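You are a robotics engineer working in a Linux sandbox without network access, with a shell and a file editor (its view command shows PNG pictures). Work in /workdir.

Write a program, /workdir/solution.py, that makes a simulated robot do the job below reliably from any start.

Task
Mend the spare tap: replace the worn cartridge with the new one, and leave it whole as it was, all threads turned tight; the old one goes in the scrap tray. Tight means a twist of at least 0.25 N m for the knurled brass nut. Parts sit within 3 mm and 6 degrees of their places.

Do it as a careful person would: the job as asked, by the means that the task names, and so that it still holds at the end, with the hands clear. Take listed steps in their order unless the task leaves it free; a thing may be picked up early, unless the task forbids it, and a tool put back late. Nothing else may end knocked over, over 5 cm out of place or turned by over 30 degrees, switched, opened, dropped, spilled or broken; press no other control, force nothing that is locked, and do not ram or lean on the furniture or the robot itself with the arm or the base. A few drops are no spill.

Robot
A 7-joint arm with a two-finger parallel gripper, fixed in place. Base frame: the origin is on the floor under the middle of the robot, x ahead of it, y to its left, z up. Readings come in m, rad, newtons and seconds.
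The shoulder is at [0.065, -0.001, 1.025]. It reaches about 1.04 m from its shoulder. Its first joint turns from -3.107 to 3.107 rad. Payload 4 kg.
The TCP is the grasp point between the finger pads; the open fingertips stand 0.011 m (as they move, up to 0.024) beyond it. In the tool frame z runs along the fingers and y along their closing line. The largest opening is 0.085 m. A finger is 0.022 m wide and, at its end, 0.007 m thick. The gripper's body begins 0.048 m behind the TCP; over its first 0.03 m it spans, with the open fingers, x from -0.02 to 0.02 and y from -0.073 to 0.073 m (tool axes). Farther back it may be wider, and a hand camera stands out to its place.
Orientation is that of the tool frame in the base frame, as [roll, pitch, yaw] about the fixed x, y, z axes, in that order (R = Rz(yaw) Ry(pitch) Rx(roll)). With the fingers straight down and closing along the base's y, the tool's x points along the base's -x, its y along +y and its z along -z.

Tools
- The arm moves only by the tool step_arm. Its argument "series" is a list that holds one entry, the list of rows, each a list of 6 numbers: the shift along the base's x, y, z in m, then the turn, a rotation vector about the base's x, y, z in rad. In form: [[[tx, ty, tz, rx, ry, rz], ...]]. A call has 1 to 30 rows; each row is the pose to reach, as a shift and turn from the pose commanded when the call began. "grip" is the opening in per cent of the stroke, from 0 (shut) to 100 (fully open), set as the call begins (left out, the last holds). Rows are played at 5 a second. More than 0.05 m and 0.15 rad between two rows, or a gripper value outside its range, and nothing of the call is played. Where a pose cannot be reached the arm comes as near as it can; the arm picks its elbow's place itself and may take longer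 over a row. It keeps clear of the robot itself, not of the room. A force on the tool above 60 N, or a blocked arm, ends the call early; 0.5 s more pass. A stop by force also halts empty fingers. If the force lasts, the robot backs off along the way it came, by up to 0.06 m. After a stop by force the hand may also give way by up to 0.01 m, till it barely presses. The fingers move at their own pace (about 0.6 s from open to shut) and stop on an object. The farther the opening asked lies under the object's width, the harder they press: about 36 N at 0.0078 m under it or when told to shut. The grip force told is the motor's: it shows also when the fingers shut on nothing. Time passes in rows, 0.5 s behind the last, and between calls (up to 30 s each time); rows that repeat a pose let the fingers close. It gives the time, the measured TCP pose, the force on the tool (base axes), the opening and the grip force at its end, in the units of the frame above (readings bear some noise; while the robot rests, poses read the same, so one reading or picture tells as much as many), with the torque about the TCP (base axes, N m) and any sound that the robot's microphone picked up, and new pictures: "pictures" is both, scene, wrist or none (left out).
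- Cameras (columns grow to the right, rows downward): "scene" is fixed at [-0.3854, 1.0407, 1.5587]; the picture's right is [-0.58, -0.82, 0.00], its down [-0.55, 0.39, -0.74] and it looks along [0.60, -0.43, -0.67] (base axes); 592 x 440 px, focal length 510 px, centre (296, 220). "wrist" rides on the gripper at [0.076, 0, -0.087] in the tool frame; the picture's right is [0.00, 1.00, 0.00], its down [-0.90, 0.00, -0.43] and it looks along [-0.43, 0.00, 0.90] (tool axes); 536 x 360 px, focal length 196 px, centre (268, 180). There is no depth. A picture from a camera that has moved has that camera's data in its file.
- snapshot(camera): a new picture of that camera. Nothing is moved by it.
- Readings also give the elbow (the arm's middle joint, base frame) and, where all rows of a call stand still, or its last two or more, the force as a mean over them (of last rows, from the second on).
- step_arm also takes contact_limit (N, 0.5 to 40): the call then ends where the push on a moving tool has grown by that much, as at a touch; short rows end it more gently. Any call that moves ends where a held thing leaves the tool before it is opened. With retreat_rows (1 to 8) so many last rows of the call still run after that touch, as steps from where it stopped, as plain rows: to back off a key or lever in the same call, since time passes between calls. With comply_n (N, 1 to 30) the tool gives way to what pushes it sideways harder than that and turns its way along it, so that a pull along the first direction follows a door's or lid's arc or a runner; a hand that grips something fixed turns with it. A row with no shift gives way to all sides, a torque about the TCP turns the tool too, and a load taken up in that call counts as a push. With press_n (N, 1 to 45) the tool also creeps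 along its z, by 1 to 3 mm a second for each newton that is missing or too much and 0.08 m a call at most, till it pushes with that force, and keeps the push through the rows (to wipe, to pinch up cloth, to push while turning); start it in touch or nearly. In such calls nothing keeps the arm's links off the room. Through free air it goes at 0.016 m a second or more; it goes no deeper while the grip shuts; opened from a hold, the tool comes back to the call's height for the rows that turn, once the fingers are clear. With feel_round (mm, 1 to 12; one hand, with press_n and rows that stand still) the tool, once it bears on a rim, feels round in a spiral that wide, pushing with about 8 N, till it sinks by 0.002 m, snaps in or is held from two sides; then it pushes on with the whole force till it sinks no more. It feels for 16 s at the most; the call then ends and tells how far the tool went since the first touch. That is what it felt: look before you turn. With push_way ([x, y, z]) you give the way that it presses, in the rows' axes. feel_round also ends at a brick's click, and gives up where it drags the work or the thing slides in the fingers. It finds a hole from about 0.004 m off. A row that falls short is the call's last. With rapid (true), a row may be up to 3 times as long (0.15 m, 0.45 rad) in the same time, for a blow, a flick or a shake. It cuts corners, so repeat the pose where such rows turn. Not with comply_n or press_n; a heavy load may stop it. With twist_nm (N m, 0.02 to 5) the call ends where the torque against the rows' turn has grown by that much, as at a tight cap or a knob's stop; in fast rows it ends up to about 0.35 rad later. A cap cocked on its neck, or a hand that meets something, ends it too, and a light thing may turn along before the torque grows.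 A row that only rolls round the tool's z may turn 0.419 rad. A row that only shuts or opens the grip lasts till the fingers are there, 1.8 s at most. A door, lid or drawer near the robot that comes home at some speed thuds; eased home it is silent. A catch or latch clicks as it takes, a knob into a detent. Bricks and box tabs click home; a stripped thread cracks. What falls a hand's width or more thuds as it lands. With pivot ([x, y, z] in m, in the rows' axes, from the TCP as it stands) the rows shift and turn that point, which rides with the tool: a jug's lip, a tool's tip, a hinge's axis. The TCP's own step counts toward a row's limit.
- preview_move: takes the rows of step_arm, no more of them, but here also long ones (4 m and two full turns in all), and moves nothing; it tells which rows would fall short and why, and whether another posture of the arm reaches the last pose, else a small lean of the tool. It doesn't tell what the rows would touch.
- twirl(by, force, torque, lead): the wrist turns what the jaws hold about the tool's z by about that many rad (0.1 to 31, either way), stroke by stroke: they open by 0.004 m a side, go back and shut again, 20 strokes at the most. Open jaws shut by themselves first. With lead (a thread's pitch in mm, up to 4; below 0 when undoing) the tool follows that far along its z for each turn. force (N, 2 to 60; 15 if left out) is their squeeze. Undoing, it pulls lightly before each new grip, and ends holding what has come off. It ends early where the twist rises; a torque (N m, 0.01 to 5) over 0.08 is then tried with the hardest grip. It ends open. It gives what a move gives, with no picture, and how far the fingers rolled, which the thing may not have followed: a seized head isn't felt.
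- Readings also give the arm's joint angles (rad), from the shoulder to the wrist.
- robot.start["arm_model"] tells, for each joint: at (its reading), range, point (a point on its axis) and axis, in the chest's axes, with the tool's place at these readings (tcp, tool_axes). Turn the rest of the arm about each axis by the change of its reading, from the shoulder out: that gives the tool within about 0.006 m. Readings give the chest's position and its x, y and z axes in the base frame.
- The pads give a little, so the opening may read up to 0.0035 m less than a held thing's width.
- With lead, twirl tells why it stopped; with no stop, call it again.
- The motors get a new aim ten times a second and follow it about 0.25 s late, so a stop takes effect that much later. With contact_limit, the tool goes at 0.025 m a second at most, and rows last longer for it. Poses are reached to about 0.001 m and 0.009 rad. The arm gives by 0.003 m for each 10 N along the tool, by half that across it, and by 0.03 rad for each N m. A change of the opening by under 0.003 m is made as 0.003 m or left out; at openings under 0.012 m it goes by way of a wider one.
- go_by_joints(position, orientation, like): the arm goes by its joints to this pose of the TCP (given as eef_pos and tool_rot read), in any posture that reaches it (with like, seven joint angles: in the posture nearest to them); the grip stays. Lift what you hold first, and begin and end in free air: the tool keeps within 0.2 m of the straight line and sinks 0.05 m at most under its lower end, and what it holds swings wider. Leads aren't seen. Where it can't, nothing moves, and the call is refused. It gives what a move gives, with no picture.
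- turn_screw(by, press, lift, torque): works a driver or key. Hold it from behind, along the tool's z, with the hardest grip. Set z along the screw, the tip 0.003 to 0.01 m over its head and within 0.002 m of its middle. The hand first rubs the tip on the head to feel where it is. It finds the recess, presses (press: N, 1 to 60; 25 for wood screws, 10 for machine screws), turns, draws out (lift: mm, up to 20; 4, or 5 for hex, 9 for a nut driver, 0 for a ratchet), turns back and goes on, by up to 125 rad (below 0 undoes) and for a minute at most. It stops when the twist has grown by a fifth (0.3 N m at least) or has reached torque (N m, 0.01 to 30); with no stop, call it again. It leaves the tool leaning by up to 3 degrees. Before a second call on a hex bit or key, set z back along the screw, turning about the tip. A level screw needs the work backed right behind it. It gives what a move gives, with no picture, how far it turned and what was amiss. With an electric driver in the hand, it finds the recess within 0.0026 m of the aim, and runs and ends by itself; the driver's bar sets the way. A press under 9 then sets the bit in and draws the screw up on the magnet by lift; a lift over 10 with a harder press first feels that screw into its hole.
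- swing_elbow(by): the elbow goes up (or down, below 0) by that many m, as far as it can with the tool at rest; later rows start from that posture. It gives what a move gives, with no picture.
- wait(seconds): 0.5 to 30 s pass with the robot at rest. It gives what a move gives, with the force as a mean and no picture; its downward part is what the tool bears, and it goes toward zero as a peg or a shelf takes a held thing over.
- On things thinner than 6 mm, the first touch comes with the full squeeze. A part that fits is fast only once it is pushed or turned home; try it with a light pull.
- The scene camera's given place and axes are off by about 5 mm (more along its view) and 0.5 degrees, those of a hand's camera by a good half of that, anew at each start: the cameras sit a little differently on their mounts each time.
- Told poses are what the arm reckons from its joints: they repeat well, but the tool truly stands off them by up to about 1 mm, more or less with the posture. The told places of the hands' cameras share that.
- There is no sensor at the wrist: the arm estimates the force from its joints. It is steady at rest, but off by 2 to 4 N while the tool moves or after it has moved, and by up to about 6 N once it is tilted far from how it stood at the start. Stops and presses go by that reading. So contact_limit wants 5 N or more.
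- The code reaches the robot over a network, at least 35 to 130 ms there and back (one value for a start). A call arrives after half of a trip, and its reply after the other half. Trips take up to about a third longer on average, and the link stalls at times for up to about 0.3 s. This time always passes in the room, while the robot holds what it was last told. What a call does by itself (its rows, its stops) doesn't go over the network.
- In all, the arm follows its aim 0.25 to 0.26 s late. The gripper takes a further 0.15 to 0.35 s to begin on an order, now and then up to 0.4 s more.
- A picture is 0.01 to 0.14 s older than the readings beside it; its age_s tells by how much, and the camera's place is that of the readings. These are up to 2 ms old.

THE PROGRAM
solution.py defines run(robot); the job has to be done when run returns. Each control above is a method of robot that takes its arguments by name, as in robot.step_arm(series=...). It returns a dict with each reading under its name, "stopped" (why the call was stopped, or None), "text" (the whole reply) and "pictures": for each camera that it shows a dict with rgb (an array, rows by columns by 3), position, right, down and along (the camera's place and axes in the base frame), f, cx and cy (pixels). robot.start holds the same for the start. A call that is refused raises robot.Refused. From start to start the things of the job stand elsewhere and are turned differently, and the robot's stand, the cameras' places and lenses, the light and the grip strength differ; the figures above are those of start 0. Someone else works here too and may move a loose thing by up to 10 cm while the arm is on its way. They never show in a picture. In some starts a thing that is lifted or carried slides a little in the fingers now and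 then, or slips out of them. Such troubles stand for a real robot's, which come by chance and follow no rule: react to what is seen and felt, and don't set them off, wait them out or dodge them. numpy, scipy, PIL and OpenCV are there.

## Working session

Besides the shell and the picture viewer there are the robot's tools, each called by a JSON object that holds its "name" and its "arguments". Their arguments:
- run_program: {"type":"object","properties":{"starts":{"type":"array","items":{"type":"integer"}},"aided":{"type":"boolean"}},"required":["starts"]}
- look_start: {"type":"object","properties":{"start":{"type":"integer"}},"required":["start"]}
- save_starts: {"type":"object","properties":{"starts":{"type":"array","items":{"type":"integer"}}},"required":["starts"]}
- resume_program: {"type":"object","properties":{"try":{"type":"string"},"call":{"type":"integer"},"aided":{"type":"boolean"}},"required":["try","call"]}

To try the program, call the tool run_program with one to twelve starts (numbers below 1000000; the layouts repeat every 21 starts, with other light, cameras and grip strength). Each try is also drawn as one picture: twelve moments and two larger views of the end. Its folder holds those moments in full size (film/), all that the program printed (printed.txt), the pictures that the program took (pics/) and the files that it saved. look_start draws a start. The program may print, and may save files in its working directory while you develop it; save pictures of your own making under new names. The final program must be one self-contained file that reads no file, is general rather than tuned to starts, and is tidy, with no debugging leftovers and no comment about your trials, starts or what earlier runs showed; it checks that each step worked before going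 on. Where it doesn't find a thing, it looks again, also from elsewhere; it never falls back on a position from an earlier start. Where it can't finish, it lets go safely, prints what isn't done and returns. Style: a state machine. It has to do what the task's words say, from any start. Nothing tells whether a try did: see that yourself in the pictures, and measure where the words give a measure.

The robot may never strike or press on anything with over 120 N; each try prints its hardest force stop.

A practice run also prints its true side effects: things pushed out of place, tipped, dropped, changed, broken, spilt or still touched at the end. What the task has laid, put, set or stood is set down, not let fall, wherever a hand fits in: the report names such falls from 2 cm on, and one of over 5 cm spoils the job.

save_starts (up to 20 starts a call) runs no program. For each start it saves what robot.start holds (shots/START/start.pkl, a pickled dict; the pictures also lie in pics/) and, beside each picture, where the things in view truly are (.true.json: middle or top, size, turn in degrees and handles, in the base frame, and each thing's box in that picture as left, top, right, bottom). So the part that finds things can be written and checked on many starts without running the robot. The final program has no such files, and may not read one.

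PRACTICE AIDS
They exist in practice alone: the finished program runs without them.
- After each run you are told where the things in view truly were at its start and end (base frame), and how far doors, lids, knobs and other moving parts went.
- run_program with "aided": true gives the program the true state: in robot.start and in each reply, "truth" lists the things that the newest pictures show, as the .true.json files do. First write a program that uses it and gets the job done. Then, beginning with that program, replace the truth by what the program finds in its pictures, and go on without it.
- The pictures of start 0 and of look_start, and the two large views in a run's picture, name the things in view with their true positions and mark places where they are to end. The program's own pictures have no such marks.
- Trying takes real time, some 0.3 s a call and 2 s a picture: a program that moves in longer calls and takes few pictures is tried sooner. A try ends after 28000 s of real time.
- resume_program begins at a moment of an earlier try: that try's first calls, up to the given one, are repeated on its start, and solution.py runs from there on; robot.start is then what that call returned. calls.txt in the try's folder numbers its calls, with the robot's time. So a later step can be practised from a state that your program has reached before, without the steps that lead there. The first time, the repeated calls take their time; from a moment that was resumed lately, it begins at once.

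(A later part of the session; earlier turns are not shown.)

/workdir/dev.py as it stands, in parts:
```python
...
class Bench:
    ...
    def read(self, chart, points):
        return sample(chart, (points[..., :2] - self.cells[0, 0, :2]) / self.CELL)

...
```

```bash
cd /workdir && sed -n 520,930p dev.py
```

```text
    def __init__(self, robot):
        self.robot = robot
        self.load = None        # the part that ought to be in the fingers
        self.load_gap = 0.0
        self.heard = ''
        self.take_reading(robot.start)
        self.sync()

    def take_reading(self, reply):
        self.reply = reply
        self.tcp = np.array(reply['eef_pos'], float)
        self.tool = Rotation.from_euler('xyz', reply['tool_rot']).as_matrix()
        self.wrist_roll = reply['joint angles'][6]
        self.heard += ''.join(line for line in reply['text'].splitlines() if line.startswith('heard'))

    def sync(self):
        """Take the measured pose for the commanded one."""
        self.point, self.axes = self.tcp, self.tool
        rough = azimuth(self.tcp) + self.wrist_roll
        self.heading = rough + wrap(math.atan2(self.tool[0, 1], -self.tool[1, 1]) - rough)
        self.lean = math.atan2(self.tool[2, 0], -self.tool[2, 2])

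    def pinches(self):
        return self.reply['finger_gap'] > .005 and self.reply['finger_force'] > 4

    def holds_load(self):
        return self.load is not None and self.pinches() and self.reply['finger_gap'] > self.load_gap - .003

    def play(self, rows, gap=None, **options):
        """Play rows; returns whether they ended at a touch that was asked for."""
        if gap is not None:
            options['grip'] = float(np.clip(100 * gap / STROKE, 0, 100))
        self.take_reading(self.robot.step_arm(series=[[list(map(float, row)) for row in rows]], **options))
        stopped = self.reply['stopped']
        if self.load and not self.holds_load():
            raise Mishap(f'the {self.load.name} slipped out of the fingers')
        if stopped and 'contact_limit' not in options:
            raise Mishap(f'the arm was stopped: {stopped}')
        return bool(stopped)

    def move(self, point=None, heading=None, lean=None, step=.04, hold=0, **options):
        """Go straight to a pose; returns whether a touch ended the move."""
        start = np.r_[self.point, self.heading, self.lean]
        goal = np.r_[self.point if point is None else point, self.heading if heading is None else heading,
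                     self.lean if lean is None else lean]
        way = goal - start
        n = max(1, math.ceil(max(np.linalg.norm(way[:3]) / step, np.abs(way[3:]).sum() / .12)))
        poses = list(np.linspace(start, goal, n + 1)[1:]) + [goal] * hold
        while poses:
            batch, poses = poses[:24], poses[24:]
            rows = [np.r_[pose[:3] - self.point, Rotation.from_matrix(frame(*pose[3:]) @ self.axes.T).as_rotvec()]
                    for pose in batch]
            if np.linalg.norm(rows[0][3:]) > .14:
                rows.insert(0, rows[0] / 2)
            if self.play(rows, **options):
                self.point = start[:3] + way[:3] * ((self.tcp - start[:3]) @ way[:3]) / (way[:3] @ way[:3])
                return True
            self.point, (self.heading, self.lean) = batch[-1][:3], batch[-1][3:]
            self.axes = frame(self.heading, self.lean)
            if 'out of reach' in self.reply['text']:
                self.sync()
        return False

    def move_exactly(self, point, heading=None, lean=None, **options):
        """Go to a pose in free air and correct what the arm falls short of it."""
        heading, lean = self.heading if heading is None else heading, self.lean if lean is None else lean
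        self.move(point, heading, lean, hold=1, **options)
        for _ in range(2):
            if np.linalg.norm(self.tcp - point) < .0005 and np.abs(self.tool - frame(heading, lean)).max() < .005:
                break
            self.sync()
            self.move(point, heading, lean, hold=1)
        if np.linalg.norm(self.tcp - point) > .003:
            raise Mishap('the arm does not reach its aim')

    def touch(self, point, force=6):
        """Go slowly toward a point; returns whether something was met."""
        return self.move(point, step=.003, contact_limit=force)

    def rise(self, z=CRUISE):
        """Straight up as far as the arm's reach allows, then up and inward."""
        for level in (TABLE + .10, z):
            if self.point[2] < min(level, z) - .002:
                self.move(within_reach(at_height(self.point, min(level, z)), self.heading, self.lean))

    def travel(self, point, heading, lean=0.0, gap=None):
        """Go to a pose over the top of everything."""
        heading = azimuth(point) + wrap(heading - azimuth(point))
        point = within_reach(point, heading, lean)
        if apart(point, self.point) > .02 or abs(heading - self.heading) + abs(lean - self.lean) > .2:
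            self.rise()
            if point[2] < CRUISE:
                self.move(within_reach(at_height(point, CRUISE), heading, lean), heading, lean, gap=gap)
        self.move(point, heading, lean, hold=1, gap=gap)

    def jump(self, point, heading, lean):
        """Go to a pose in the elbow-up posture that all the work is done in."""
        angles = Rotation.from_matrix(frame(heading, lean)).as_euler('xyz')
        self.take_reading(self.robot.go_by_joints(
            position=point.tolist(), orientation=angles.tolist(),
            like=[azimuth(point), .6, 0, 1.2, 0, 1.3, wrap(heading - azimuth(point))]))
        self.sync()

    def roll(self, angle, rise=0.0, gap=None):
        """Turn the upright tool about its axis, anticlockwise from above; a new opening is set first."""
        n = max(1, math.ceil(abs(angle) / .22))
        rows = np.outer(np.arange(1, n + 1) / n, [0, 0, rise, 0, 0, angle])
        self.play([np.zeros(6)] * (0 if gap is None else 3) + list(rows), gap)
        self.point, self.heading = self.point + rise * UP, self.heading + angle
        self.axes = spin(angle) @ self.axes
        if 'out of reach' in self.reply['text']:
            self.sync()

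    def twirl(self, angle, torque):
        """Screw the gripped nut on by at most angle; returns whether it took the torque."""
        self.take_reading(self.robot.twirl(by=angle, force=30, torque=torque, lead=1000 * PITCH))
        self.sync()
        return 'rose to the torque' in (self.reply['stopped'] or '')

    def set_gap(self, gap):
        self.load = None
        self.play([np.zeros(6)], gap)

    def grasp(self, part, anyhow=False):
        self.set_gap(part.squeeze)
        if not self.pinches() or abs(self.reply['finger_gap'] - part.width) > (.04 if anyhow else .003):
            raise Mishap(f'the fingers missed the {part.name}')
        self.load, self.load_gap = part, min(part.width, self.reply['finger_gap'])

    def picture(self):
        return self.robot.snapshot(camera='wrist')['pictures']['wrist']


# ---------------------------------------------------------------- the table and what stands on it

@dataclass
class Grasp:
    tcp: np.ndarray
    heading: float
    lean: float
    gap: float              # the opening with which to go round the part
    hold: Hold


def grasp_for(part, rest, heading, lean):
    """The grasp of a resting part from a given side; None where the fingers cannot take it that way."""
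    tool, gap = frame(heading, lean), part.width + part.room
    twist = wrap(rest.heading - heading)
    askew = abs(wrap(2 * twist)) / 2
    if rest.tilt == UPRIGHT:
        if lean < 0 or part is LEVER and askew > .7:
            return None
        foot = np.array([0, 0, part.grip])
        if lean:
            corner_to_foot = [min(.007, .75 * part.height), 0, -min(part.grip - FINGERTIP, .012)]
            foot = np.array([-.011, 0, FINGERTIP]) + frame(0, lean).T @ corner_to_foot
        return Grasp(rest.point - tool @ foot, heading, lean, gap, Hold(foot, lean, twist if part is LEVER else 0))
    if part is LEVER and abs(askew - (rest.tilt - LYING)) > .15:
        return None
    pads, tilt, release = np.array([0, 0, .012]), rest.tilt, lean
    if lean <= 0 and part is not WORN and (rest.tilt == INVERTED or abs(twist) < .3):
        tilt, release = rest.tilt - LYING, min(lean + math.pi / 2, 1.2)
        twist = math.pi / 2 if tilt == UPRIGHT else 0
    if rest.tilt == LYING and askew > .15:
        gap = STROKE
    foot = pads - part.waist_height(tilt) * frame(0, release).T @ UP
    return Grasp(rest.point + part.waist_height(rest.tilt) * UP - tool @ pads, heading, lean, gap,
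                 Hold(foot, release, twist, tilt, toppled=True))


class Bench:
    """What is known of where things are, and where the hand has room."""
    CELL = .005

    def __init__(self):
        self.tap = None         # the tap's axis, at table height
        self.spout = None       # the spout's heading
        self.handle = None      # the lever's heading while it is on the tap
        self.tray = None
        self.stack = list(AS_FOUND)
        self.loose = {}         # how each part rests that is off the tap
        xs = np.arange(-1.2, 1.2, self.CELL)
        self.cells = np.dstack([*np.meshgrid(xs, xs), np.full((len(xs), len(xs)), TABLE)])
        self.bare = np.zeros(self.cells.shape[:2], bool)
        self.from_edge = None   # maps of the distance from the table's edge
        self.from_tall = None   # and from unknown things on it, which may be tall

    def distances(self, free):
        return cv2.distanceTransform(free.astype('u1'), cv2.DIST_L2, 5) * self.CELL

    def read(self, chart, points):
        return sample(chart, (points[..., :2] - self.cells[0, 0, :2]) / self.CELL)

    def chart_table(self, views):
        bare = np.any([view.colour('wood', self.cells) > .55 for view in views], 0).astype('u1')
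        self.bare = cv2.morphologyEx(bare, cv2.MORPH_CLOSE, np.ones((3, 3))) > 0
        broad = cv2.morphologyEx(self.bare.astype('u1'), cv2.MORPH_OPEN, np.ones((7, 7)))
        rim = max(cv2.findContours(broad, cv2.RETR_EXTERNAL, cv2.CHAIN_APPROX_SIMPLE)[0], key=cv2.contourArea)
        table = cv2.fillConvexPoly(np.zeros_like(bare), cv2.convexHull(rim), 1) > 0
        self.bare &= table
        self.from_edge = self.distances(table)
        unknown = table & ~self.bare & (apart(self.cells, self.loose[NEW].point) > .12)
        for a, b, half, _ in self.obstacles():
            unknown &= from_segment(self.cells, a, b) > half + .04
        self.from_tall = self.distances(cv2.morphologyEx(unknown.astype('u1'), cv2.MORPH_OPEN, np.ones((7, 7))) == 0)

    def rule_out(self, spot):
        self.bare &= apart(self.cells, spot) > .03

    def on_board(self, point):
        along, across, _ = (point - self.tap) @ spin(self.spout)
        return -.075 < along < .16 and abs(across) < .064 and apart(point, self.tap) > .04

    def obstacles(self, but=None):
        """Upright walls: two ends, half the thickness and the height."""
        along = ahead(self.spout)
        walls = [(self.tap, self.tap, .034, .18), (self.tap, self.tap + .17 * along, .014, .135),
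                 (self.tap - .03 * along, self.tap + .115 * along, .076, BOARD), (self.tray, self.tray, .08, .03)]
        if WORN not in self.stack + [but, *self.loose]:
            walls.append((self.tray, self.tray, .035, .08))
        for part, rest in self.loose.items():
            if part is not but:
                walls.append((rest.point, rest.point, part.width / 2, part.height + .005))
                if part is LEVER:
                    walls.append((rest.point, rest.point + .08 * ahead(rest.heading), .008, .035))
        return walls

    def ease(self, part, tcp, heading, lean, gap, twist=0.0):
        """How well a pose suits the hand: its distance from other things up to 3 cm, less any overreach."""
        knobs = [(0, gap / 2 + .004, .012, .012), (0, gap / 2 + .02, -.025, .016), (0, .055, -.058, .022),
                 (.076, .025, -.08, .028)] + [(0, 0, -back, .05) for back in (.10, .16, .22, .28)]
        knobs = [(x, side * y, z, radius) for x, y, z, radius in knobs for side in (-1, 1)]
        if part is LEVER:
            knobs += [(*(frame(0, lean).T @ (out * ahead(twist) + .005 * UP)), .008) for out in (.045, .08)]
        knobs = np.array(knobs)
        points, radii = tcp + knobs[:, :3] @ frame(heading, lean).T, knobs[:, 3]
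        heights = points[:, 2] - TABLE - .01 - radii * abs(math.sin(lean))
        gaps = [np.maximum(from_segment(points, a, b) - half - radii, 3 * (heights - top))
                for a, b, half, top in self.obstacles(part)]
        gaps.append(self.read(self.from_tall, points) - radii + .2 * heights - .02)
        stretch = np.linalg.norm(wrist_offset(tcp, heading, lean))
        return min(np.min(gaps), .03) - 5 * max(stretch - .70, .29 - stretch, 0)

    def best_grasp(self, part):
        """Straight from above and roomy if it can be; a toppled part so that it can be turned back up."""
        rest = self.loose[part]
        outward = azimuth(rest.point)
        turns = [*np.linspace(-2.2, 2.2, 23)] + [np.clip(wrap(rest.heading + k * math.pi / 2 - outward), -2.85, 2.85)
                                                 for k in range(4)]

        def worth(grasp):
            hold = grasp.hold
            twist = abs(wrap(rest.heading - grasp.heading))
            value = self.ease(part, grasp.tcp, grasp.heading, grasp.lean, grasp.gap, hold.twist)
            value -= .002 * abs(grasp.heading - outward)
            if rest.tilt == LYING:
                value -= .05 * abs(wrap(2 * twist))
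            elif part is LEVER and rest.tilt == UPRIGHT:
                value -= .015 * twist
            if hold.tilt < rest.tilt:
                return value - .02 * grasp.lean
            return value - (.04 if grasp.lean or hold.toppled else 0) - .02 * abs(grasp.lean)

        grasps = (grasp_for(part, rest, outward + turn, lean)
                  for lean in (-.37, -.18, 0, *np.arange(.3, 1.21, .1)) for turn in turns)
        return max(filter(None, grasps), key=worth)

    def best_heading(self, part, hold, foot):
        """How well a held part can be set down at foot, and the hand's heading for it."""
        def worth(heading):
            return (self.ease(part, hold.tcp(foot, heading), heading, hold.lean, part.width + part.room, hold.twist)
                    - .002 * abs(heading - azimuth(foot)))

        widest = 2.2 if hold.lean < .2 else .8
        return max((worth(heading), heading) for heading in azimuth(foot) + np.linspace(-widest, widest, 17))

    def free_spot(self, part, hold, near):
        """A roomy place on the bare table, well away from its edge, and the hand's heading for it."""
        free = self.bare.copy()
        for a, b, half, _ in self.obstacles(part):
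            free &= from_segment(self.cells, a, b) > half
        room, radius = self.distances(free), apart(self.cells, SHOULDER)
        from_tap = from_segment(self.cells, self.tap, self.tap + .17 * ahead(self.spout))
        worth = (np.min([room, from_tap - .05, self.from_tall - .05], 0).clip(max=.09 if part is LEVER else .065)
                 + .25 * self.from_edge.clip(max=.16) - .03 * apart(self.cells, near) - .1 * (radius - .62).clip(0))
        usable = (radius < .68) & (radius > .36) & (room > .04)
        spots, worth = self.cells[::3, ::3][usable[::3, ::3]], worth[::3, ::3][usable[::3, ::3]]
        if not len(spots):
            raise Stuck(f'there is no room to set the {part.name} down')
        options = [(worth[i], *self.best_heading(part, hold, spots[i]), spots[i]) for i in np.argsort(-worth)[:120]]
        _, _, heading, spot = max(options, key=lambda option: option[0] + 2 * min(option[1], .02) + .2 * option[1])
        return spot, heading


# ---------------------------------------------------------------- the job

class State(Enum):
    SURVEY = auto()
    CALIBRATE = auto()
    CHOOSE = auto()
    TAKE_OFF = auto()
    UNSCREW = auto()
    PICK_UP = auto()
    SET_DOWN = auto()
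    SCRAP = auto()
    FIT = auto()
    TIGHTEN = auto()
    PRESS = auto()
    INSPECT = auto()
    RECOVER = auto()
    GIVE_UP = auto()
    LEAVE = auto()
    END = auto()


class Job:
    """Each state is the method of its name, which returns the next state."""

    def __init__(self, robot):
        self.robot = robot
        self.arm = Arm(robot)
        self.bench = Bench()
        self.mount = np.zeros(6)    # correction of the wrist camera's mount
        self.balance = None         # and of its colours
        self.far_views = []         # the overviews, first the one that showed the tap
        self.part = None            # the part being worked on
        self.hold = None
        self.home = list(AS_FOUND)  # parts on the tap that are known to be seated and fast
        self.undone = 0.0           # how far the nut is turned back from snug
        self.fallen = set()         # loose parts that may not be upright
        self.scrapped = False
        self.visits = Counter()

    def run(self):
        state = State.SURVEY
        while state is not State.END:
            self.visits[state, self.part] += 1
            ending = state in (State.GIVE_UP, State.LEAVE)
            try:
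                if self.visits[state, self.part] > 12 and not ending:
                    raise Stuck(f'too many attempts at {state.name}')
                state = getattr(self, state.name.lower())()
            except (Mishap, Stuck, self.robot.Refused) as trouble:
                print(f'{state.name}: {trouble}')
                self.arm.sync()
                if ending:
                    state = State.LEAVE if state is State.GIVE_UP else State.END
                else:
                    state = State.GIVE_UP if isinstance(trouble, Stuck) else State.RECOVER
        self.report()

    def report(self):
        left = [f'the {part.name} is not home on the tap' for part in MENDED if part not in self.home]
        if not self.scrapped:
            left.append('the worn cartridge is not in the scrap tray')
        print('Not done: ' + '; '.join(left) + '.' if left else 'The tap is mended.')

    # ------------------------------------------------------------ looking

    def look(self):
        picture = self.arm.picture()
        if self.balance is None:
            self.balance = white_balance(picture)
        return View(picture, self.mount, self.balance)

    def look_down_on(self, point, heading, back=.045, z=CRUISE, lean=0.0):
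        """Look down on a point, past whatever the hand holds."""
        back += (z - point[2]) * math.tan(lean) / 2
        aside = .05 if self.arm.load is LEVER else 0
        self.arm.travel(at_height(point, z) + spin(heading) @ [-back, aside, 0], heading, lean)
        return self.look()

    def overviews(self, direction):
        """Views of the whole table from high up, first in the given direction and then to its sides."""
        for turn in (0, .5, -.5, 1, -1):
            self.arm.travel(at_height(SHOULDER + .43 * ahead(direction + turn), TABLE + .37), direction + turn, .5,
                            gap=None if self.arm.load else STROKE)
            yield self.look()

    def wider_views(self, point):
        """Views in which to look again for a thing last seen at point, each with the area to search."""
        for turn in (0, 1.5):
            yield self.look_down_on(point, azimuth(point) + turn, z=CRUISE + .04), point, .16
        for view in self.overviews(azimuth(point)):
            yield view, at_height(view.eye, point[2]), .5

    def find_tap(self, view, stacks, centre, reach, play=.001):
        """Locate the tap, which bears one of the stacks; returns whether it was seen."""
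        bench = self.bench
        found = max((view.search(tap_shape(stack), centre, reach, play) for stack in stacks), key=lambda m: m.score)
        if found.score < (SURE if reach < .03 else LIKELY):
            return False
        moved = bench.tap is None or apart(found.point, bench.tap) > .015
        bench.tap = at_height(found.point, TABLE)
        if moved or self.arm.load is not LEVER:
            bench.spout = view.heading(SPOUT, found.point, *(() if moved else (bench.spout, .2)))
        if LEVER in stacks[0]:
            bench.handle = view.heading(HANDLE, found.point + LEVER.seat * UP)
        return True

    def work_heading(self):
        """The hand's heading over the tap: along the lever, else toward the spout as far as the reach allows."""
        bench, outward = self.bench, azimuth(self.bench.tap)
        if self.part is LEVER:
            heading = bench.handle if LEVER in bench.stack else bench.spout
            return outward + np.clip(wrap(heading - outward), -2.8, 2.8)
        return outward + np.clip(wrap(bench.spout - outward), -1.3, 1.3)

    def look_at_tap(self, *stacks):
        """Go over the tap and locate it from close by, searching for it if it has been moved."""
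        bench, stacks = self.bench, stacks or (self.bench.stack,)
```

```bash
cd /workdir && sed -n 930,1295p dev.py; echo ------; cat shim.py
```

```text
        bench, stacks = self.bench, stacks or (self.bench.stack,)
        for _ in range(4):
            if self.arm.load:
                view = self.look_down_on(bench.tap, self.work_heading())
            else:
                self.arm.travel(at_height(bench.tap, CRUISE - .01), self.work_heading(), gap=STROKE)
                view = self.look()
            if self.find_tap(view, stacks, bench.tap, .012, play=.001 if len(stacks) == 1 else .003):
                return view
            if not any(self.find_tap(view, stacks, *area) for view, *area in self.wider_views(bench.tap)):
                break
        raise Stuck('the tap is not to be seen')

    def is_on_tap(self, part):
        """Look whether the part tops the tap, and note what is seen."""
        bench = self.bench
        below = [other for other in bench.stack if other is not part]
        view = self.look_at_tap(below + [part], below)
        there = view.search(part.shape, bench.tap + part.seat * UP, .005, .003).score > SURE
        bench.stack = below + [part] * bool(there)
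        if not there:
            self.lose(part, bench.tap)
        return there

    def lose(self, part, near):
        self.bench.loose[part] = Rest(at_height(near, TABLE))
        self.fallen.add(part)

    def search_for(self, part, tried):
        """Look for a loose part over the table and the tap's board; None if it shows nowhere new."""
        bench = self.bench
        for view, centre, reach in self.wider_views(at_height(bench.loose[part].point, TABLE + .002)):
            for toppled in (False, True):
                rests = [find_rest(view, part, centre, reach, toppled)]
                if apart(centre, bench.tap) < reach + .1:
                    rest = find_rest(view, part, bench.tap + .04 * ahead(bench.spout) + BOARD * UP, .12, toppled)
                    rests += [rest] * bool(bench.on_board(rest.point))
                rest = max(rests, key=lambda rest: rest.score)
                if rest.score > LIKELY and all(apart(rest.point, point) > .015 for point in tried):
                    return rest
        return None

    def look_at_loose(self, part):
        """Go over a loose part and locate it from close by; returns the grasp for it."""
        arm, bench, tried = self.arm, self.bench, []
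        for _ in range(6):
            grasp, point = bench.best_grasp(part), bench.loose[part].point
            lean = max(grasp.lean, 0)
            stand = point + .02 * UP - .08 * frame(grasp.heading, lean)[:, 2]
            arm.travel(at_height(stand, max(stand[2], point[2] + part.grip + .05, TABLE + .10)), grasp.heading, lean,
                       gap=STROKE)
            rest = find_rest(self.look(), part, point, .015, part in self.fallen)
            if rest.score > SURE:
                bench.loose[part] = rest
                return bench.best_grasp(part)
            if part in self.fallen:
                tried.append(point)
            self.fallen.add(part)
            bench.loose[part] = self.search_for(part, tried) or bench.loose[part]
        raise Stuck(f'the {part.name} is not to be seen')

    def check_hold(self, view):
        """Measure how the part sits in the fingers, as it may have slid."""
        if self.hold.toppled:
            return
        hold, score = measure_hold(view, self.part, self.hold, self.arm.tcp, self.arm.tool)
        if score > SURE:
            if abs(hold.lean - self.hold.lean) < .04:
                hold.lean = self.hold.lean
            self.hold = hold

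    # ------------------------------------------------------------ handling

    def foot_height(self):
        return (self.arm.tcp + self.arm.tool @ self.hold.foot)[2]

    def lower_onto(self, foot, heading, clear):
        """Bring the held part over foot at height clear and lower it till it bears; returns how high it stays."""
        self.arm.move_exactly(self.hold.tcp(at_height(foot, clear), heading), heading, self.hold.lean)
        aim = self.hold.tcp(foot - .006 * UP, heading)
        touched = self.arm.touch(aim)
        if touched and self.foot_height() > foot[2] + .003:
            touched = self.arm.touch(aim, 7)
        return self.foot_height() - foot[2] if touched or self.part is WASHER else -math.inf

    def let_go(self):
        self.arm.set_gap(self.part.width + self.part.room)

    def back_off(self):
        self.arm.move(self.arm.point - .04 * self.arm.axes[:, 2] + .01 * UP, step=.02)

    def lift(self):
        """Lift the gripped part clear; returns the state that takes it on."""
        self.arm.move(within_reach(self.arm.point + .04 * UP, self.arm.heading, self.arm.lean), step=.01)
        self.arm.rise()
        return self.destination()

    def destination(self):
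        if self.part is WORN and (self.hold.fit_for_tap or self.hold.toppled):
            return State.SCRAP
        return State.FIT if self.hold.fit_for_tap and WORN not in self.bench.stack else State.SET_DOWN

    def nut_stroke(self, angle, point):
        """Turn the nut once through the wrist's range, from a fresh grip with the TCP at point."""
        arm = self.arm
        arm.load = None
        arm.roll(float(np.clip(-angle / 2 - arm.wrist_roll, -5.8, 5.8)), gap=NUT.width + .012)
        arm.move_exactly(point, lean=0)
        arm.grasp(NUT)
        arm.roll(angle, rise=PITCH * angle / (2 * math.pi))
        self.undone += angle

    def nut_point(self):
        rise = PITCH * np.clip(self.undone, 0, THREAD) / (2 * math.pi)
        return self.bench.tap + (NUT.seat + NUT.grip + rise) * UP

    # ------------------------------------------------------------ states

    def survey(self):
        bench = self.bench
        scene = self.robot.start['pictures']['scene']
        wood = View(scene, np.zeros(6), white_balance(scene)).colour('wood', bench.cells) > .55
        wood &= np.abs(apart(bench.cells, SHOULDER) - .6) < .15
        direction = azimuth(bench.cells[wood].mean(0) if wood.any() else self.arm.tcp)
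        self.arm.jump(at_height(SHOULDER + .43 * ahead(direction), TABLE + .37), direction, .5)
        bench.tap = None
        for view in self.overviews(direction):
            below = at_height(view.eye, TABLE)
            first = bench.tap is None and self.find_tap(view, [AS_FOUND], below, .35, play=.003)
            self.far_views.insert(0 if first else len(self.far_views), view)
            if bench.tray is None:
                bench.tray = view.tray()
            if NEW not in bench.loose and (rest := find_rest(view, NEW, below + .003 * UP, .6)).score > LIKELY:
                bench.loose[NEW] = rest
            if bench.tap is not None and bench.tray is not None and NEW in bench.loose:
                return State.CALIBRATE
        raise Stuck('the tap, the tray and the new cartridge are not all to be seen')

    def calibrate(self):
        """Find the wrist camera's true mount from several views of the lever's hub, and chart the table."""
        bench, outward = self.bench, azimuth(self.bench.tap)
        pictures = [self.far_views[0].picture]
        for inward, height, turn in ((.07, .30, 0), (.055, .22, 0), (.05, .22, -1.5), (0, .215, -1.5), (0, .215, 1.5)):
            self.arm.travel(bench.tap - inward * ahead(outward) + height * UP, outward + turn)
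            pictures.append(self.arm.picture())
        for play in (.004, .001):
            views = [View(picture, self.mount, self.balance) for picture in pictures]
            fit = fit_mount(views, bench.tap, play)
            if fit is None:
                return State.SURVEY
            bench.tap, self.mount = fit
        bench.spout = bench.handle = views[1].heading(SPOUT.under(HANDLE.raised(LEVER.seat)), bench.tap)
        bench.chart_table(views + self.far_views[1:])
        return State.CHOOSE

    def choose(self):
        stack = self.bench.stack
        if WORN in stack or stack and stack[-1] not in self.home:
            self.part = stack[-1]
            return State.TAKE_OFF
        if stack == MENDED:
            return State.LEAVE
        self.part = MENDED[len(stack)] if self.scrapped else WORN
        return State.PICK_UP

    def take_off(self):
        arm, bench, part = self.arm, self.bench, self.part
        if part in self.home:
            self.look_at_tap()
        elif not self.is_on_tap(part):
            return State.CHOOSE
        self.hold = Hold(np.array([0, 0, part.grip]))
        point = self.nut_point() if part is NUT else bench.tap + (part.seat + part.grip) * UP
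        arm.move_exactly(point + .03 * UP, self.work_heading(), 0, gap=part.width + part.room)
        if arm.move(point, hold=1, contact_limit=8) and arm.tcp[2] > point[2] + .004:
            raise Mishap(f'the fingers met something above the {part.name}')
        if part in self.home:
            self.home.remove(part)
        if part is NUT:
            return State.UNSCREW
        arm.grasp(part)
        bench.stack.pop()
        return self.lift()

    def unscrew(self):
        arm = self.arm
        for _ in range(10):
            self.nut_stroke(5.4, self.nut_point())
            if self.undone > THREAD + .5:
                if not arm.touch(arm.point + .014 * UP, 7):
                    self.bench.stack.pop()
                    self.undone = THREAD
                    return self.lift()
                arm.move(self.nut_point())
        raise Stuck('the nut does not come off')

    def pick_up(self):
        arm, bench, part = self.arm, self.bench, self.part
        grasp = self.look_at_loose(part)
        rest, self.hold = bench.loose[part], grasp.hold
        above = grasp.tcp + (.05 if self.hold.toppled else min(part.height, .038) + .008) * UP
        arm.travel(at_height(above, max(above[2], arm.point[2])), grasp.heading, grasp.lean)
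        arm.move_exactly(above, gap=grasp.gap)
        if part is WASHER:
            arm.touch(grasp.tcp - .008 * UP, 5)
        elif arm.move(grasp.tcp, hold=1, contact_limit=8) and arm.tcp[2] > grasp.tcp[2] + .004:
            self.fallen.add(part)
            raise Mishap(f'the fingers met something above the {part.name}')
        self.fallen.add(part)
        arm.grasp(part, anyhow=rest.tilt == LYING and self.hold.tilt == LYING)
        self.fallen.remove(part)
        del bench.loose[part]
        return self.lift()

    def set_down(self):
        arm, bench, part = self.arm, self.bench, self.part
        spot, heading = bench.free_spot(part, self.hold, arm.point)
        view = self.look_down_on(spot, heading, lean=min(max(self.hold.lean, 0), .6))
        self.check_hold(view)
        hold = self.hold
        patch = np.vstack([circle(radius, 0, .006)[0] for radius in (.008, .02, .032)])
        if np.mean(view.colour('wood', spot + patch) > .02) > .8:
            arm.travel(hold.tcp(at_height(spot, TABLE + .10), heading), heading, hold.lean)
            if -.007 < self.lower_onto(spot, heading, TABLE + .04) < (.025 if hold.toppled else .007):
                self.let_go()
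                bench.loose[part] = Rest(spot, hold.tilt, heading + hold.twist)
                if hold.toppled:
                    self.fallen.add(part)
                self.back_off()
                return State.CHOOSE
        bench.rule_out(spot)
        return State.SET_DOWN

    def scrap(self):
        arm, bench = self.arm, self.bench
        view = self.look_down_on(bench.tray, azimuth(bench.tray), back=.065)
        self.check_hold(view)
        tray = view.tray()
        for view, *_ in self.wider_views(bench.tray) if tray is None else ():
            tray = view.tray()
            if tray is not None:
                break
        if tray is None:
            raise Stuck('the scrap tray is not to be seen')
        moved, bench.tray = apart(tray, bench.tray) > .02, tray
        if moved:
            return State.SCRAP
        floor = tray - np.clip(apart(tray, SHOULDER) - .67, 0, .02) * ahead(azimuth(tray))
        beyond = apart(floor, SHOULDER) - .69
        if beyond > 0:
            self.hold.lean = max(self.hold.lean, math.asin(min(beyond / WRIST, .8)) + .05)
        heading = bench.best_heading(WORN, self.hold, floor)[1]
        arm.travel(self.hold.tcp(at_height(floor, TABLE + .08), heading), heading, self.hold.lean)
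        if not -.007 < self.lower_onto(floor, arm.heading, TABLE + .04) < .012:
            return State.SCRAP
        self.let_go()
        self.back_off()
        self.scrapped = True
        return State.CHOOSE

    def fit(self):
        bench, part = self.bench, self.part
        self.check_hold(self.look_at_tap())
        heading = self.work_heading()
        if part is LEVER:
            heading += wrap(bench.spout - self.hold.twist - heading)
        self.arm.move(within_reach(self.hold.tcp(bench.tap + (CRUISE - TABLE - part.grip) * UP, heading), heading),
                      heading, self.hold.lean)
        highest = tap_shape(bench.stack).top
        excess = self.lower_onto(bench.tap + (part.seat + part.proud) * UP, heading, TABLE + highest + .008)
        if excess > .0035:
            print(f'FIT: the {part.name} stays {1000 * excess:.0f} mm above its seat')
            self.arm.move(self.hold.tcp(bench.tap + (highest + .008) * UP, heading), step=.01)
            return State.FIT
        self.let_go()
        bench.stack.append(part)
        if part is NUT:
            return State.TIGHTEN
        return State.PRESS if part.press_gap else State.INSPECT

    def tighten(self):
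        arm = self.arm
        while self.undone > 3:
            self.nut_stroke(-min(5.4, self.undone - 1.5), self.nut_point())
        arm.load = None
        tight = False
        for angle in (5, 5, 5):
            if not tight:
                arm.move_exactly(self.nut_point(), lean=0, gap=NUT.width + .012)
                tight = arm.twirl(angle, TORQUE)
        if tight:
            arm.move_exactly(self.nut_point(), lean=0)
            tight = arm.twirl(.5, TORQUE)
        self.undone = 0.0
        arm.rise(CRUISE - .01)
        if not tight:
            raise Mishap('the nut does not take the torque')
        return State.INSPECT

    def press(self):
        arm, part = self.arm, self.part
        above = self.bench.tap + (part.seat + part.height + FINGERTIP) * UP
        arm.move(above + .012 * UP, lean=0, step=.01)
        arm.move_exactly(above + .012 * UP, gap=part.press_gap)
        arm.heard = ''
        arm.touch(above - .005 * UP, 5)
        for force in (15, 21, 27, 33):
            if 'snap' not in arm.heard:
                arm.move(hold=8, press_n=force)
        arm.sync()
        arm.move(arm.point + .02 * UP)
        arm.sync()
        if 'snap' not in arm.heard:
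            raise Mishap(f'the {part.name} did not snap home')
        return State.INSPECT

    def inspect(self):
        bench, part = self.bench, self.part
        if not self.is_on_tap(part):
            print(f'INSPECT: the {part.name} is not on the tap')
        elif part is LEVER and abs(wrap(bench.handle - bench.spout)) > .06:
            print('INSPECT: the lever does not point along the spout')
        else:
            self.home.append(part)
        return State.CHOOSE

    def recover(self):
        """Free the hand and find out where the part is."""
        arm, bench, part = self.arm, self.bench, self.part
        if part is None:
            return State.SURVEY
        if arm.holds_load() and part not in bench.stack:
            arm.rise()
            return self.destination()
        arm.load, lost_at = None, arm.tcp
        if arm.pinches() and part not in bench.stack:
            arm.touch(at_height(arm.point, TABLE + FINGERTIP))
        self.let_go()
        arm.rise()
        if part not in bench.stack and part not in bench.loose:
            if apart(lost_at, bench.tap) < .08:
                self.is_on_tap(part)
            else:
                self.lose(part, lost_at)
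        return State.CHOOSE

    def give_up(self):
        """Set down whatever is held."""
        if self.arm.holds_load() and self.part not in self.bench.stack:
            for _ in range(4):
                if self.set_down() is State.CHOOSE:
                    break
        elif self.part:
            self.let_go()
        return State.LEAVE

    def leave(self):
        arm = self.arm
        arm.rise()
        outward = azimuth(arm.point)
        arm.move(at_height(SHOULDER + .45 * ahead(outward), TABLE + .34), outward, 0, hold=1)
        return State.END


def run(robot):
    Job(robot).run()
------


# ---- practice logging (not part of the final program)
import pickle as _pk
_NM={'lever':'tap lever','dome':'chrome dome','nut':'knurled brass nut','washer':'red washer','worn cartridge':'worn cartridge','new cartridge':'new cartridge'}
_G=dict(n=0,T={},state='',job=None)
def _r(x,k=1): return np.round(np.asarray(x,float),k).tolist()
def _true_foot(name):
    t=_G['T'].get(_NM[name])
    if not t: return None
    c=np.array(t['centre'],float)
    if name=='lever': c+=.032*ahead(math.radians(t['yaw']))
    return at_height(c,t['foot_top_z'][0]),t
def _picture(self):
    r=self.robot.snapshot(camera='wrist'); _G['n']+=1; j=_G['job']
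    T={t['name']:t for t in r.get('truth') or []}
    for k,t in T.items():
        o=_G.setdefault('O',{}).get(k); c=t.get('centre',t.get('top'))
        if o is not None and k in('spare tap','scrap','spares insert','tap leaflet') and np.linalg.norm(np.subtract(c,o))>.0025: print('   MOVED',k,o,c,t['yaw'])
        _G['O'][k]=c
    _G['T']=T; p=r['pictures']['wrist']
    _pk.dump(dict(pic=p,pos=self.tcp,tool=self.tool,gap=self.reply['finger_gap'],truth=r.get('truth'),mount=j.mount,load=self.load and self.load.name,part=j.part and j.part.name,
        stack=[x.name for x in j.bench.stack],tap=j.bench.tap,spout=j.bench.spout,loose={k.name:(v.point,v.tilt,v.heading) for k,v in j.bench.loose.items()},balance=j.balance,hold=j.hold and (j.hold.foot,j.hold.lean,j.hold.twist)),
        open(f"{_G['n']:03d}_{_G['state']}_{j.part.name.split()[0] if j.part else ''}.pkl",'wb'))
    return p
Arm.picture=_picture
def _wrap(cls,name,after,static=False):
    f=getattr(cls,name)
    def g(*a,**k):
        r=f(*a,**k); after(r,*a,**k); return r
    setattr(cls,name,staticmethod(g) if static else g)
def _state(name):
    f=getattr(Job,name)
    def g(self):
        _G['job']=self; _G['state']=name
        if name!='choose': print(f"[{self.arm.reply['t']}] {name} {self.part.name if self.part else ''} (pic {_G['n']+1})")
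        return f(self)
    setattr(Job,name,g)
for _s in State:
    if _s is not State.END: _state(_s.name.lower())
_wrap(View,'search',lambda r,v,sh,c,reach,*a,**k: print('   search',round(reach,3),round(float(r.score),2),round(1000*float(apart(r.point,c))),'z',round(r.point[2],4)))
def _tap(r,j,*a,**k):
    t=_G['T'].get('spare tap')
    if r and t:
        y=math.radians(t['yaw']); c=np.array(t['centre'])+.0535*ahead(y)
        print('   tap',_r(j.bench.tap[:2],4),'err',_r((j.bench.tap-c)[:2]*1000),'spout err',round(math.degrees(wrap(j.bench.spout-y-math.pi)),1),len(j.bench.stack))
    elif r: print('   tap',_r(j.bench.tap[:2],4),round(math.degrees(j.bench.spout),1),round(math.degrees(wrap(j.bench.handle-j.bench.spout)),1),len(j.bench.stack))
_wrap(Job,'find_tap',_tap)
_fr=find_rest
def find_rest(view,part,centre,reach,toppled=False):
    import time; t0=time.process_time(); r=_fr(view,part,centre,reach,toppled); t=_true_foot(part.name)
    print('   rest',part.name,round(reach,3),toppled,round(float(r.score),2),_r(r.point,4),round(r.tilt,1),round(math.degrees(r.heading)),*(('err',_r((r.point-t[0])*1000),'tilt',t[1]['tilt'],t[1]['yaw'],t[1]['centre']) if t else ()),round(time.process_time()-t0,1))
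    return r
_mh=measure_hold
def measure_hold(view,part,guess,tcp,tool):
    h,s=_mh(view,part,guess,tcp,tool); t=_true_foot(part.name)
    print('   hold',round(s,2),'d',_r((h.foot-guess.foot)*1000),_r(np.degrees([h.lean-guess.lean,h.twist])),*(('err',_r(tool.T@(tcp+tool@h.foot-t[0])*1000),'tilt',t[1]['tilt']) if t else ()))
    return h,s
_wrap(Job,'lower_onto',lambda r,j,*a: print('   lowered, excess',round(r*1000,1),'gap',j.arm.reply['finger_gap'],j.arm.reply['finger_force'],'F',j.arm.reply['force']))
_wrap(Bench,'free_spot',lambda r,b,p,h,n: print('   spot',_r(r[0],3),'radius',round(float(apart(r[0],SHOULDER)),3),'edge',_r(b.read(b.from_edge,r[0]),3),'tall',_r(b.read(b.from_tall,r[0]),3),'turn',round(r[1]-azimuth(r[0]),2),'ease',_r(b.best_heading(p,h,r[0])[0],3)))
_wrap(Bench,'best_grasp',lambda r,b,p: print('   grasp turn',round(r.heading-azimuth(r.tcp),2),'lean',round(r.lean,2),'release',round(r.hold.lean,2),'ease',_r(b.ease(p,r.tcp,r.heading,r.lean,r.gap,r.hold.twist),3)))
def _chart(r,b,v):
    im=np.dstack([b.bare*120,(b.from_edge>0)*80,(b.from_tall==0)*255]).astype('u1'); cv2.imwrite('chart.png',im[::-1])
_wrap(Bench,'chart_table',_chart)
_rec=Job.recover
def _recover(j):
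    print('   at',j.arm.reply['eef_pos'],j.arm.reply['finger_gap'],j.arm.reply['finger_force'],j.arm.reply['stopped'],[l for l in j.arm.reply['text'].splitlines() if l.startswith('heard')])
    r=j.robot.snapshot(camera='scene'); print('   ',[t for t in r.get('truth') or [] if j.part and t['name']==_NM[j.part.name]])
    return _rec(j)
Job.recover=_recover
_wrap(View,'tray',lambda r,v: print('   tray',None if r is None else _r(r,3),_G['T'].get('scrap',{}).get('top','')))
_wrap(Arm,'twirl',lambda r,a,*k: print('   twirl',k,r,a.reply['t'],[l for l in a.reply['text'].splitlines() if l.startswith(('fingers','stro','stopped','heard'))],a.reply['eef_pos'],a.reply['moment']))
_wrap(Arm,'roll',lambda r,a,ang,**k: a.load and print('   roll',round(ang,2),a.reply['t'],'j',a.reply['joint angles'][2],a.wrist_roll,a.reply['eef_pos'],a.reply['force'],a.reply['moment'][2],a.reply['finger_gap']))
def _play(r,a,*x,**k):
    e=[l for l in a.reply['text'].splitlines() if l.startswith(('heard','out of'))]
    if e: print('     ',e,k.get('press_n',''),a.reply['eef_pos'])
_wrap(Arm,'play',_play)
_ls=least_squares
def least_squares(*a,**k):
    r=_ls(*a,**k); print('   cal',_r(r.x[:2],4),_r(r.x[2:]*1000),_r(r.fun[:-6]*.25)); return r
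def _insp(r,j):
    t=_true_foot(j.part.name); T=_G['T'].get('spare tap')
    if t and T: print('   TRUE',t[1]['foot_top_z'],'tilt',t[1]['tilt'],'yaw-tap',round(math.degrees(wrap(math.radians(t[1]['yaw']-T['yaw'])))))
_wrap(Job,'inspect',_insp)
```

```bash
cd /workdir && cat dev.py shim.py > solution.py && python -c "import ast;ast.parse(open('solution.py').read())"
```

```text
(no output)
```

{"name": "run_program", "arguments": {"starts": [22,29], "aided": true}}

```text
start 22: the program ran to its end; ended at 157 s after 64 calls; force stops 0; side effects: tp lever is still touched; picture: runs/018_start22/film.png
truly, at the start (base frame, m): spare tap middle [0.286, 0.541, 0.806], turned -15.0 degrees; new cartridge middle [0.058, 0.686, 0.781], turned 54.0 degrees; chrome dome middle [0.338, 0.528, 0.879], turned -15.0 degrees; tap lever middle [0.307, 0.536, 0.918], turned -15.0 degrees; scrap top [0.499, 0.261, 0.744], turned -46.0 degrees
truly, at the end (base frame, m): spare tap middle [0.286, 0.541, 0.806], turned -15.0 degrees; new cartridge middle [0.058, 0.686, 0.781], turned 54.0 degrees; chrome dome middle [0.338, 0.528, 0.879], turned -15.0 degrees; tap lever middle [0.331, 0.396, 1.069], turned -126.0 degrees; worn cartridge middle [0.338, 0.528, 0.88], turned -15.0 degrees; scrap top [0.499, 0.261, 0.744], turned -46.0 degrees; scrap tray middle [0.499, 0.261, 0.755], turned -46.0 degrees
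 tilt 0
[71.9] set_down lever (pic 12)
   spot [0.585, 0.09, 0.74] radius 0.533 edge 0.137 tall 0.589 turn 0.0 ease 0.03
   hold 0.57 d [-0.1, 0.3, -0.2] [2.0, -0.6] err [-0.0, 0.1, -1.3] tilt 0
[77.4] set_down lever (pic 13)
   spot [0.225, 0.39, 0.74] radius 0.423 edge 0.098 tall 0.341 turn -0.83 ease 0.026
   hold 0.56 d [0.7, 0.3, -0.3] [1.3, -0.5] err [-0.2, -0.6, -1.4] tilt 0
[84.5] set_down lever (pic 14)
   spot [0.03, 0.585, 0.74] radius 0.586 edge 0.095 tall 0.312 turn 0.27 ease 0.029
   hold 0.49 d [0.9, 0.1, -0.3] [0.5, -0.3] err [1.5, 0.1, -2.4] tilt 0
[91.9] set_down lever (pic 15)
   spot [-0.06, 0.66, 0.74] radius 0.671 edge 0.084 tall 0.308 turn -0.27 ease 0.029
   hold 0.52 d [-0.0, -0.4, -0.1] [0.4, -0.2] err [1.1, -0.3, -2.0] tilt 1
[97.5] set_down lever (pic 16)
   spot [0.6, 0.39, 0.74] radius 0.666 edge 0.336 tall 0.336 turn 0.0 ease 0.03
   hold 0.57 d [-1.1, 0.2, 0.3] [3.3, -1.4] err [-0.5, -0.3, -4.4] tilt 2
[106.8] set_down lever (pic 17)
   spot [0.345, 0.255, 0.74] radius 0.382 edge 0.088 tall 0.452 turn 1.92 ease 0.026
   hold 0.58 d [0.1, 0.4, 0.2] [0.5, -1.3] err [0.8, -0.0, -1.9] tilt 1
[115.6] set_down lever (pic 18)
   spot [0.435, 0.39, 0.74] radius 0.541 edge 0.245 tall 0.314 turn 0.27 ease 0.018
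   hold 0.55 d [0.1, -0.7, -0.1] [0.1, -1.4] err [1.0, -0.5, -2.2] tilt 1
[123.0] set_down lever (pic 19)
   spot [0.6, 0.165, 0.74] radius 0.565 edge 0.182 tall 0.518 turn -0.83 ease 0.028
   hold 0.58 d [-1.3, 0.4, 0.2] [1.1, -1.4] err [0.1, -0.2, -1.5] tilt 1
SET_DOWN: too many attempts at SET_DOWN
[130.1] give_up lever (pic 20)
[130.1] set_down lever (pic 20)
   spot [0.495, 0.105, 0.74] radius 0.447 edge 0.084 tall 0.611 turn 0.55 ease 0.029
   hold 0.58 d [1.2, -0.2, -0.6] [-0.1, -1.3] err [1.0, -0.2, -2.2] tilt 1
[136.8] set_down lever (pic 21)
   spot [0.675, 0.105, 0.74] radius 0.624 edge 0.088 tall 0.53 turn 0.0 ease 0.03
   hold 0.56 d [-0.6, 0.1, 0.1] [0.7, -1.5] err [-0.1, 0.1, -2.5] tilt 1
[143.3] set_down lever (pic 22)
   spot [0.57, -0.0, 0.74] radius 0.51 edge 0.063 tall 0.673 turn 0.0 ease 0.03
   hold 0.57 d [-0.1, 0.1, 0.2] [0.3, -1.4] err [0.6, -0.8, -1.7] tilt 1
[148.7] set_down lever (pic 23)
   spot [0.495, 0.51, 0.74] radius 0.67 edge 0.371 tall 0.206 turn -0.83 ease 0.028
   hold 0.52 d [-0.3, 0.1, 0.2] [0.0, -1.0] err [0.0, -0.4, -1.5] tilt 1
[153.9] leave lever (pic 24)
Not done: the new cartridge is not home on the tap; the lever is not home on the tap; the worn cartridge is not in the scrap tray.

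start 29: the program ran to its end; ended at 149 s after 63 calls; force stops 0; side effects: tp lever is still touched; picture: runs/018_start29/film.png
truly, at the start (base frame, m): spare tap middle [0.372, 0.363, 0.806], turned -81.0 degrees; new cartridge middle [0.131, 0.619, 0.781], turned 130.0 degrees; chrome dome middle [0.38, 0.311, 0.879], turned -81.0 degrees; tap lever middle [0.376, 0.343, 0.918], turned -81.0 degrees; scrap top [0.49, 0.136, 0.744], turned -44.0 degrees
truly, at the end (base frame, m): spare tap middle [0.372, 0.363, 0.806], turned -81.0 degrees; new cartridge middle [0.131, 0.619, 0.781], turned 130.0 degrees; chrome dome middle [0.38, 0.311, 0.879], turned -81.0 degrees; tap lever middle [0.509, 0.176, 1.071], turned -159.0 degrees; worn cartridge middle [0.38, 0.311, 0.88], turned -81.0 degrees; scrap top [0.49, 0.136, 0.744], turned -44.0 degrees; scrap tray middle [0.49, 0.136, 0.755], turned -44.0 degrees
 0.5, -0.5] tilt 0
[71.3] set_down lever (pic 12)
   spot [0.195, 0.42, 0.74] radius 0.441 edge 0.146 tall 0.258 turn 0.0 ease 0.029
   hold 0.6 d [0.3, -0.3, -0.4] [0.9, -0.4] err [-0.2, -0.1, -0.1] tilt 0
[76.5] set_down lever (pic 13)
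   spot [0.09, 0.48, 0.74] radius 0.481 edge 0.112 tall 0.28 turn 0.0 ease 0.03
   hold 0.55 d [0.1, 0.2, 0.3] [0.9, -0.4] err [0.4, 0.2, -0.8] tilt 0
[82.2] set_down lever (pic 14)
   spot [-0.075, 0.66, 0.74] radius 0.674 edge 0.119 tall 0.256 turn 0.0 ease 0.03
   hold 0.49 d [0.7, 0.1, -0.5] [1.0, -0.4] err [0.6, -0.2, -0.6] tilt 0
[87.7] set_down lever (pic 15)
   spot [0.675, 0.12, 0.74] radius 0.627 edge 0.14 tall 0.504 turn 0.0 ease 0.03
   hold 0.61 d [-0.8, -0.6, 0.1] [0.5, -0.6] err [-0.0, 0.1, -0.8] tilt 0
[96.9] set_down lever (pic 16)
   spot [0.615, -0.0, 0.74] radius 0.555 edge 0.098 tall 0.636 turn 0.0 ease 0.03
   hold 0.57 d [-0.2, -0.1, -0.2] [1.2, -0.5] err [-0.4, -0.5, -0.6] tilt 0
[102.8] set_down lever (pic 17)
   spot [0.645, 0.345, 0.74] radius 0.679 edge 0.319 tall 0.33 turn 0.0 ease 0.03
   hold 0.59 d [0.6, 0.0, 0.7] [0.6, -0.5] err [-0.1, -1.2, -0.2] tilt 0
[109.2] set_down lever (pic 18)
   spot [0.465, 0.54, 0.74] radius 0.675 edge 0.368 tall 0.126 turn 0.0 ease 0.03
   hold 0.58 d [-0.1, 0.4, -0.2] [0.8, -0.5] err [0.0, 0.2, 0.0] tilt 0
[114.8] set_down lever (pic 19)
   spot [-0.015, 0.555, 0.74] radius 0.56 edge 0.091 tall 0.294 turn 0.0 ease 0.03
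   hold 0.53 d [-0.2, 0.4, -0.3] [0.9, -0.4] err [0.2, -0.3, -1.5] tilt 0
SET_DOWN: too many attempts at SET_DOWN
[122.1] give_up lever (pic 20)
[122.1] set_down lever (pic 20)
   spot [0.225, 0.33, 0.74] radius 0.369 edge 0.105 tall 0.324 turn 1.65 ease 0.027
   hold 0.57 d [-0.4, 0.5, 0.6] [1.4, -0.3] err [-0.3, 0.4, 0.2] tilt 0
[128.5] set_down lever (pic 21)
   spot [0.54, 0.255, 0.74] radius 0.544 edge 0.273 tall 0.407 turn 0.27 ease 0.027
   hold 0.57 d [0.5, -0.8, 0.0] [0.8, -0.4] err [-0.1, 0.2, -0.0] tilt 0
[136.6] set_down lever (pic 22)
   spot [0.615, 0.165, 0.74] radius 0.579 edge 0.214 tall 0.492 turn 0.0 ease 0.03
   hold 0.59 d [0.1, -0.5, -1.3] [0.6, -0.5] err [-0.2, -1.0, -0.6] tilt 0
[142.1] set_down lever (pic 23)
   spot [0.705, 0.195, 0.74] radius 0.674 edge 0.172 tall 0.423 turn 0.0 ease 0.03
   hold 0.57 d [-0.5, 0.6, 0.3] [0.8, -0.6] err [-0.6, -0.0, -0.4] tilt 0
[146.9] leave lever (pic 24)
Not done: the new cartridge is not home on the tap; the lever is not home on the tap; the worn cartridge is not in the scrap tray.
```

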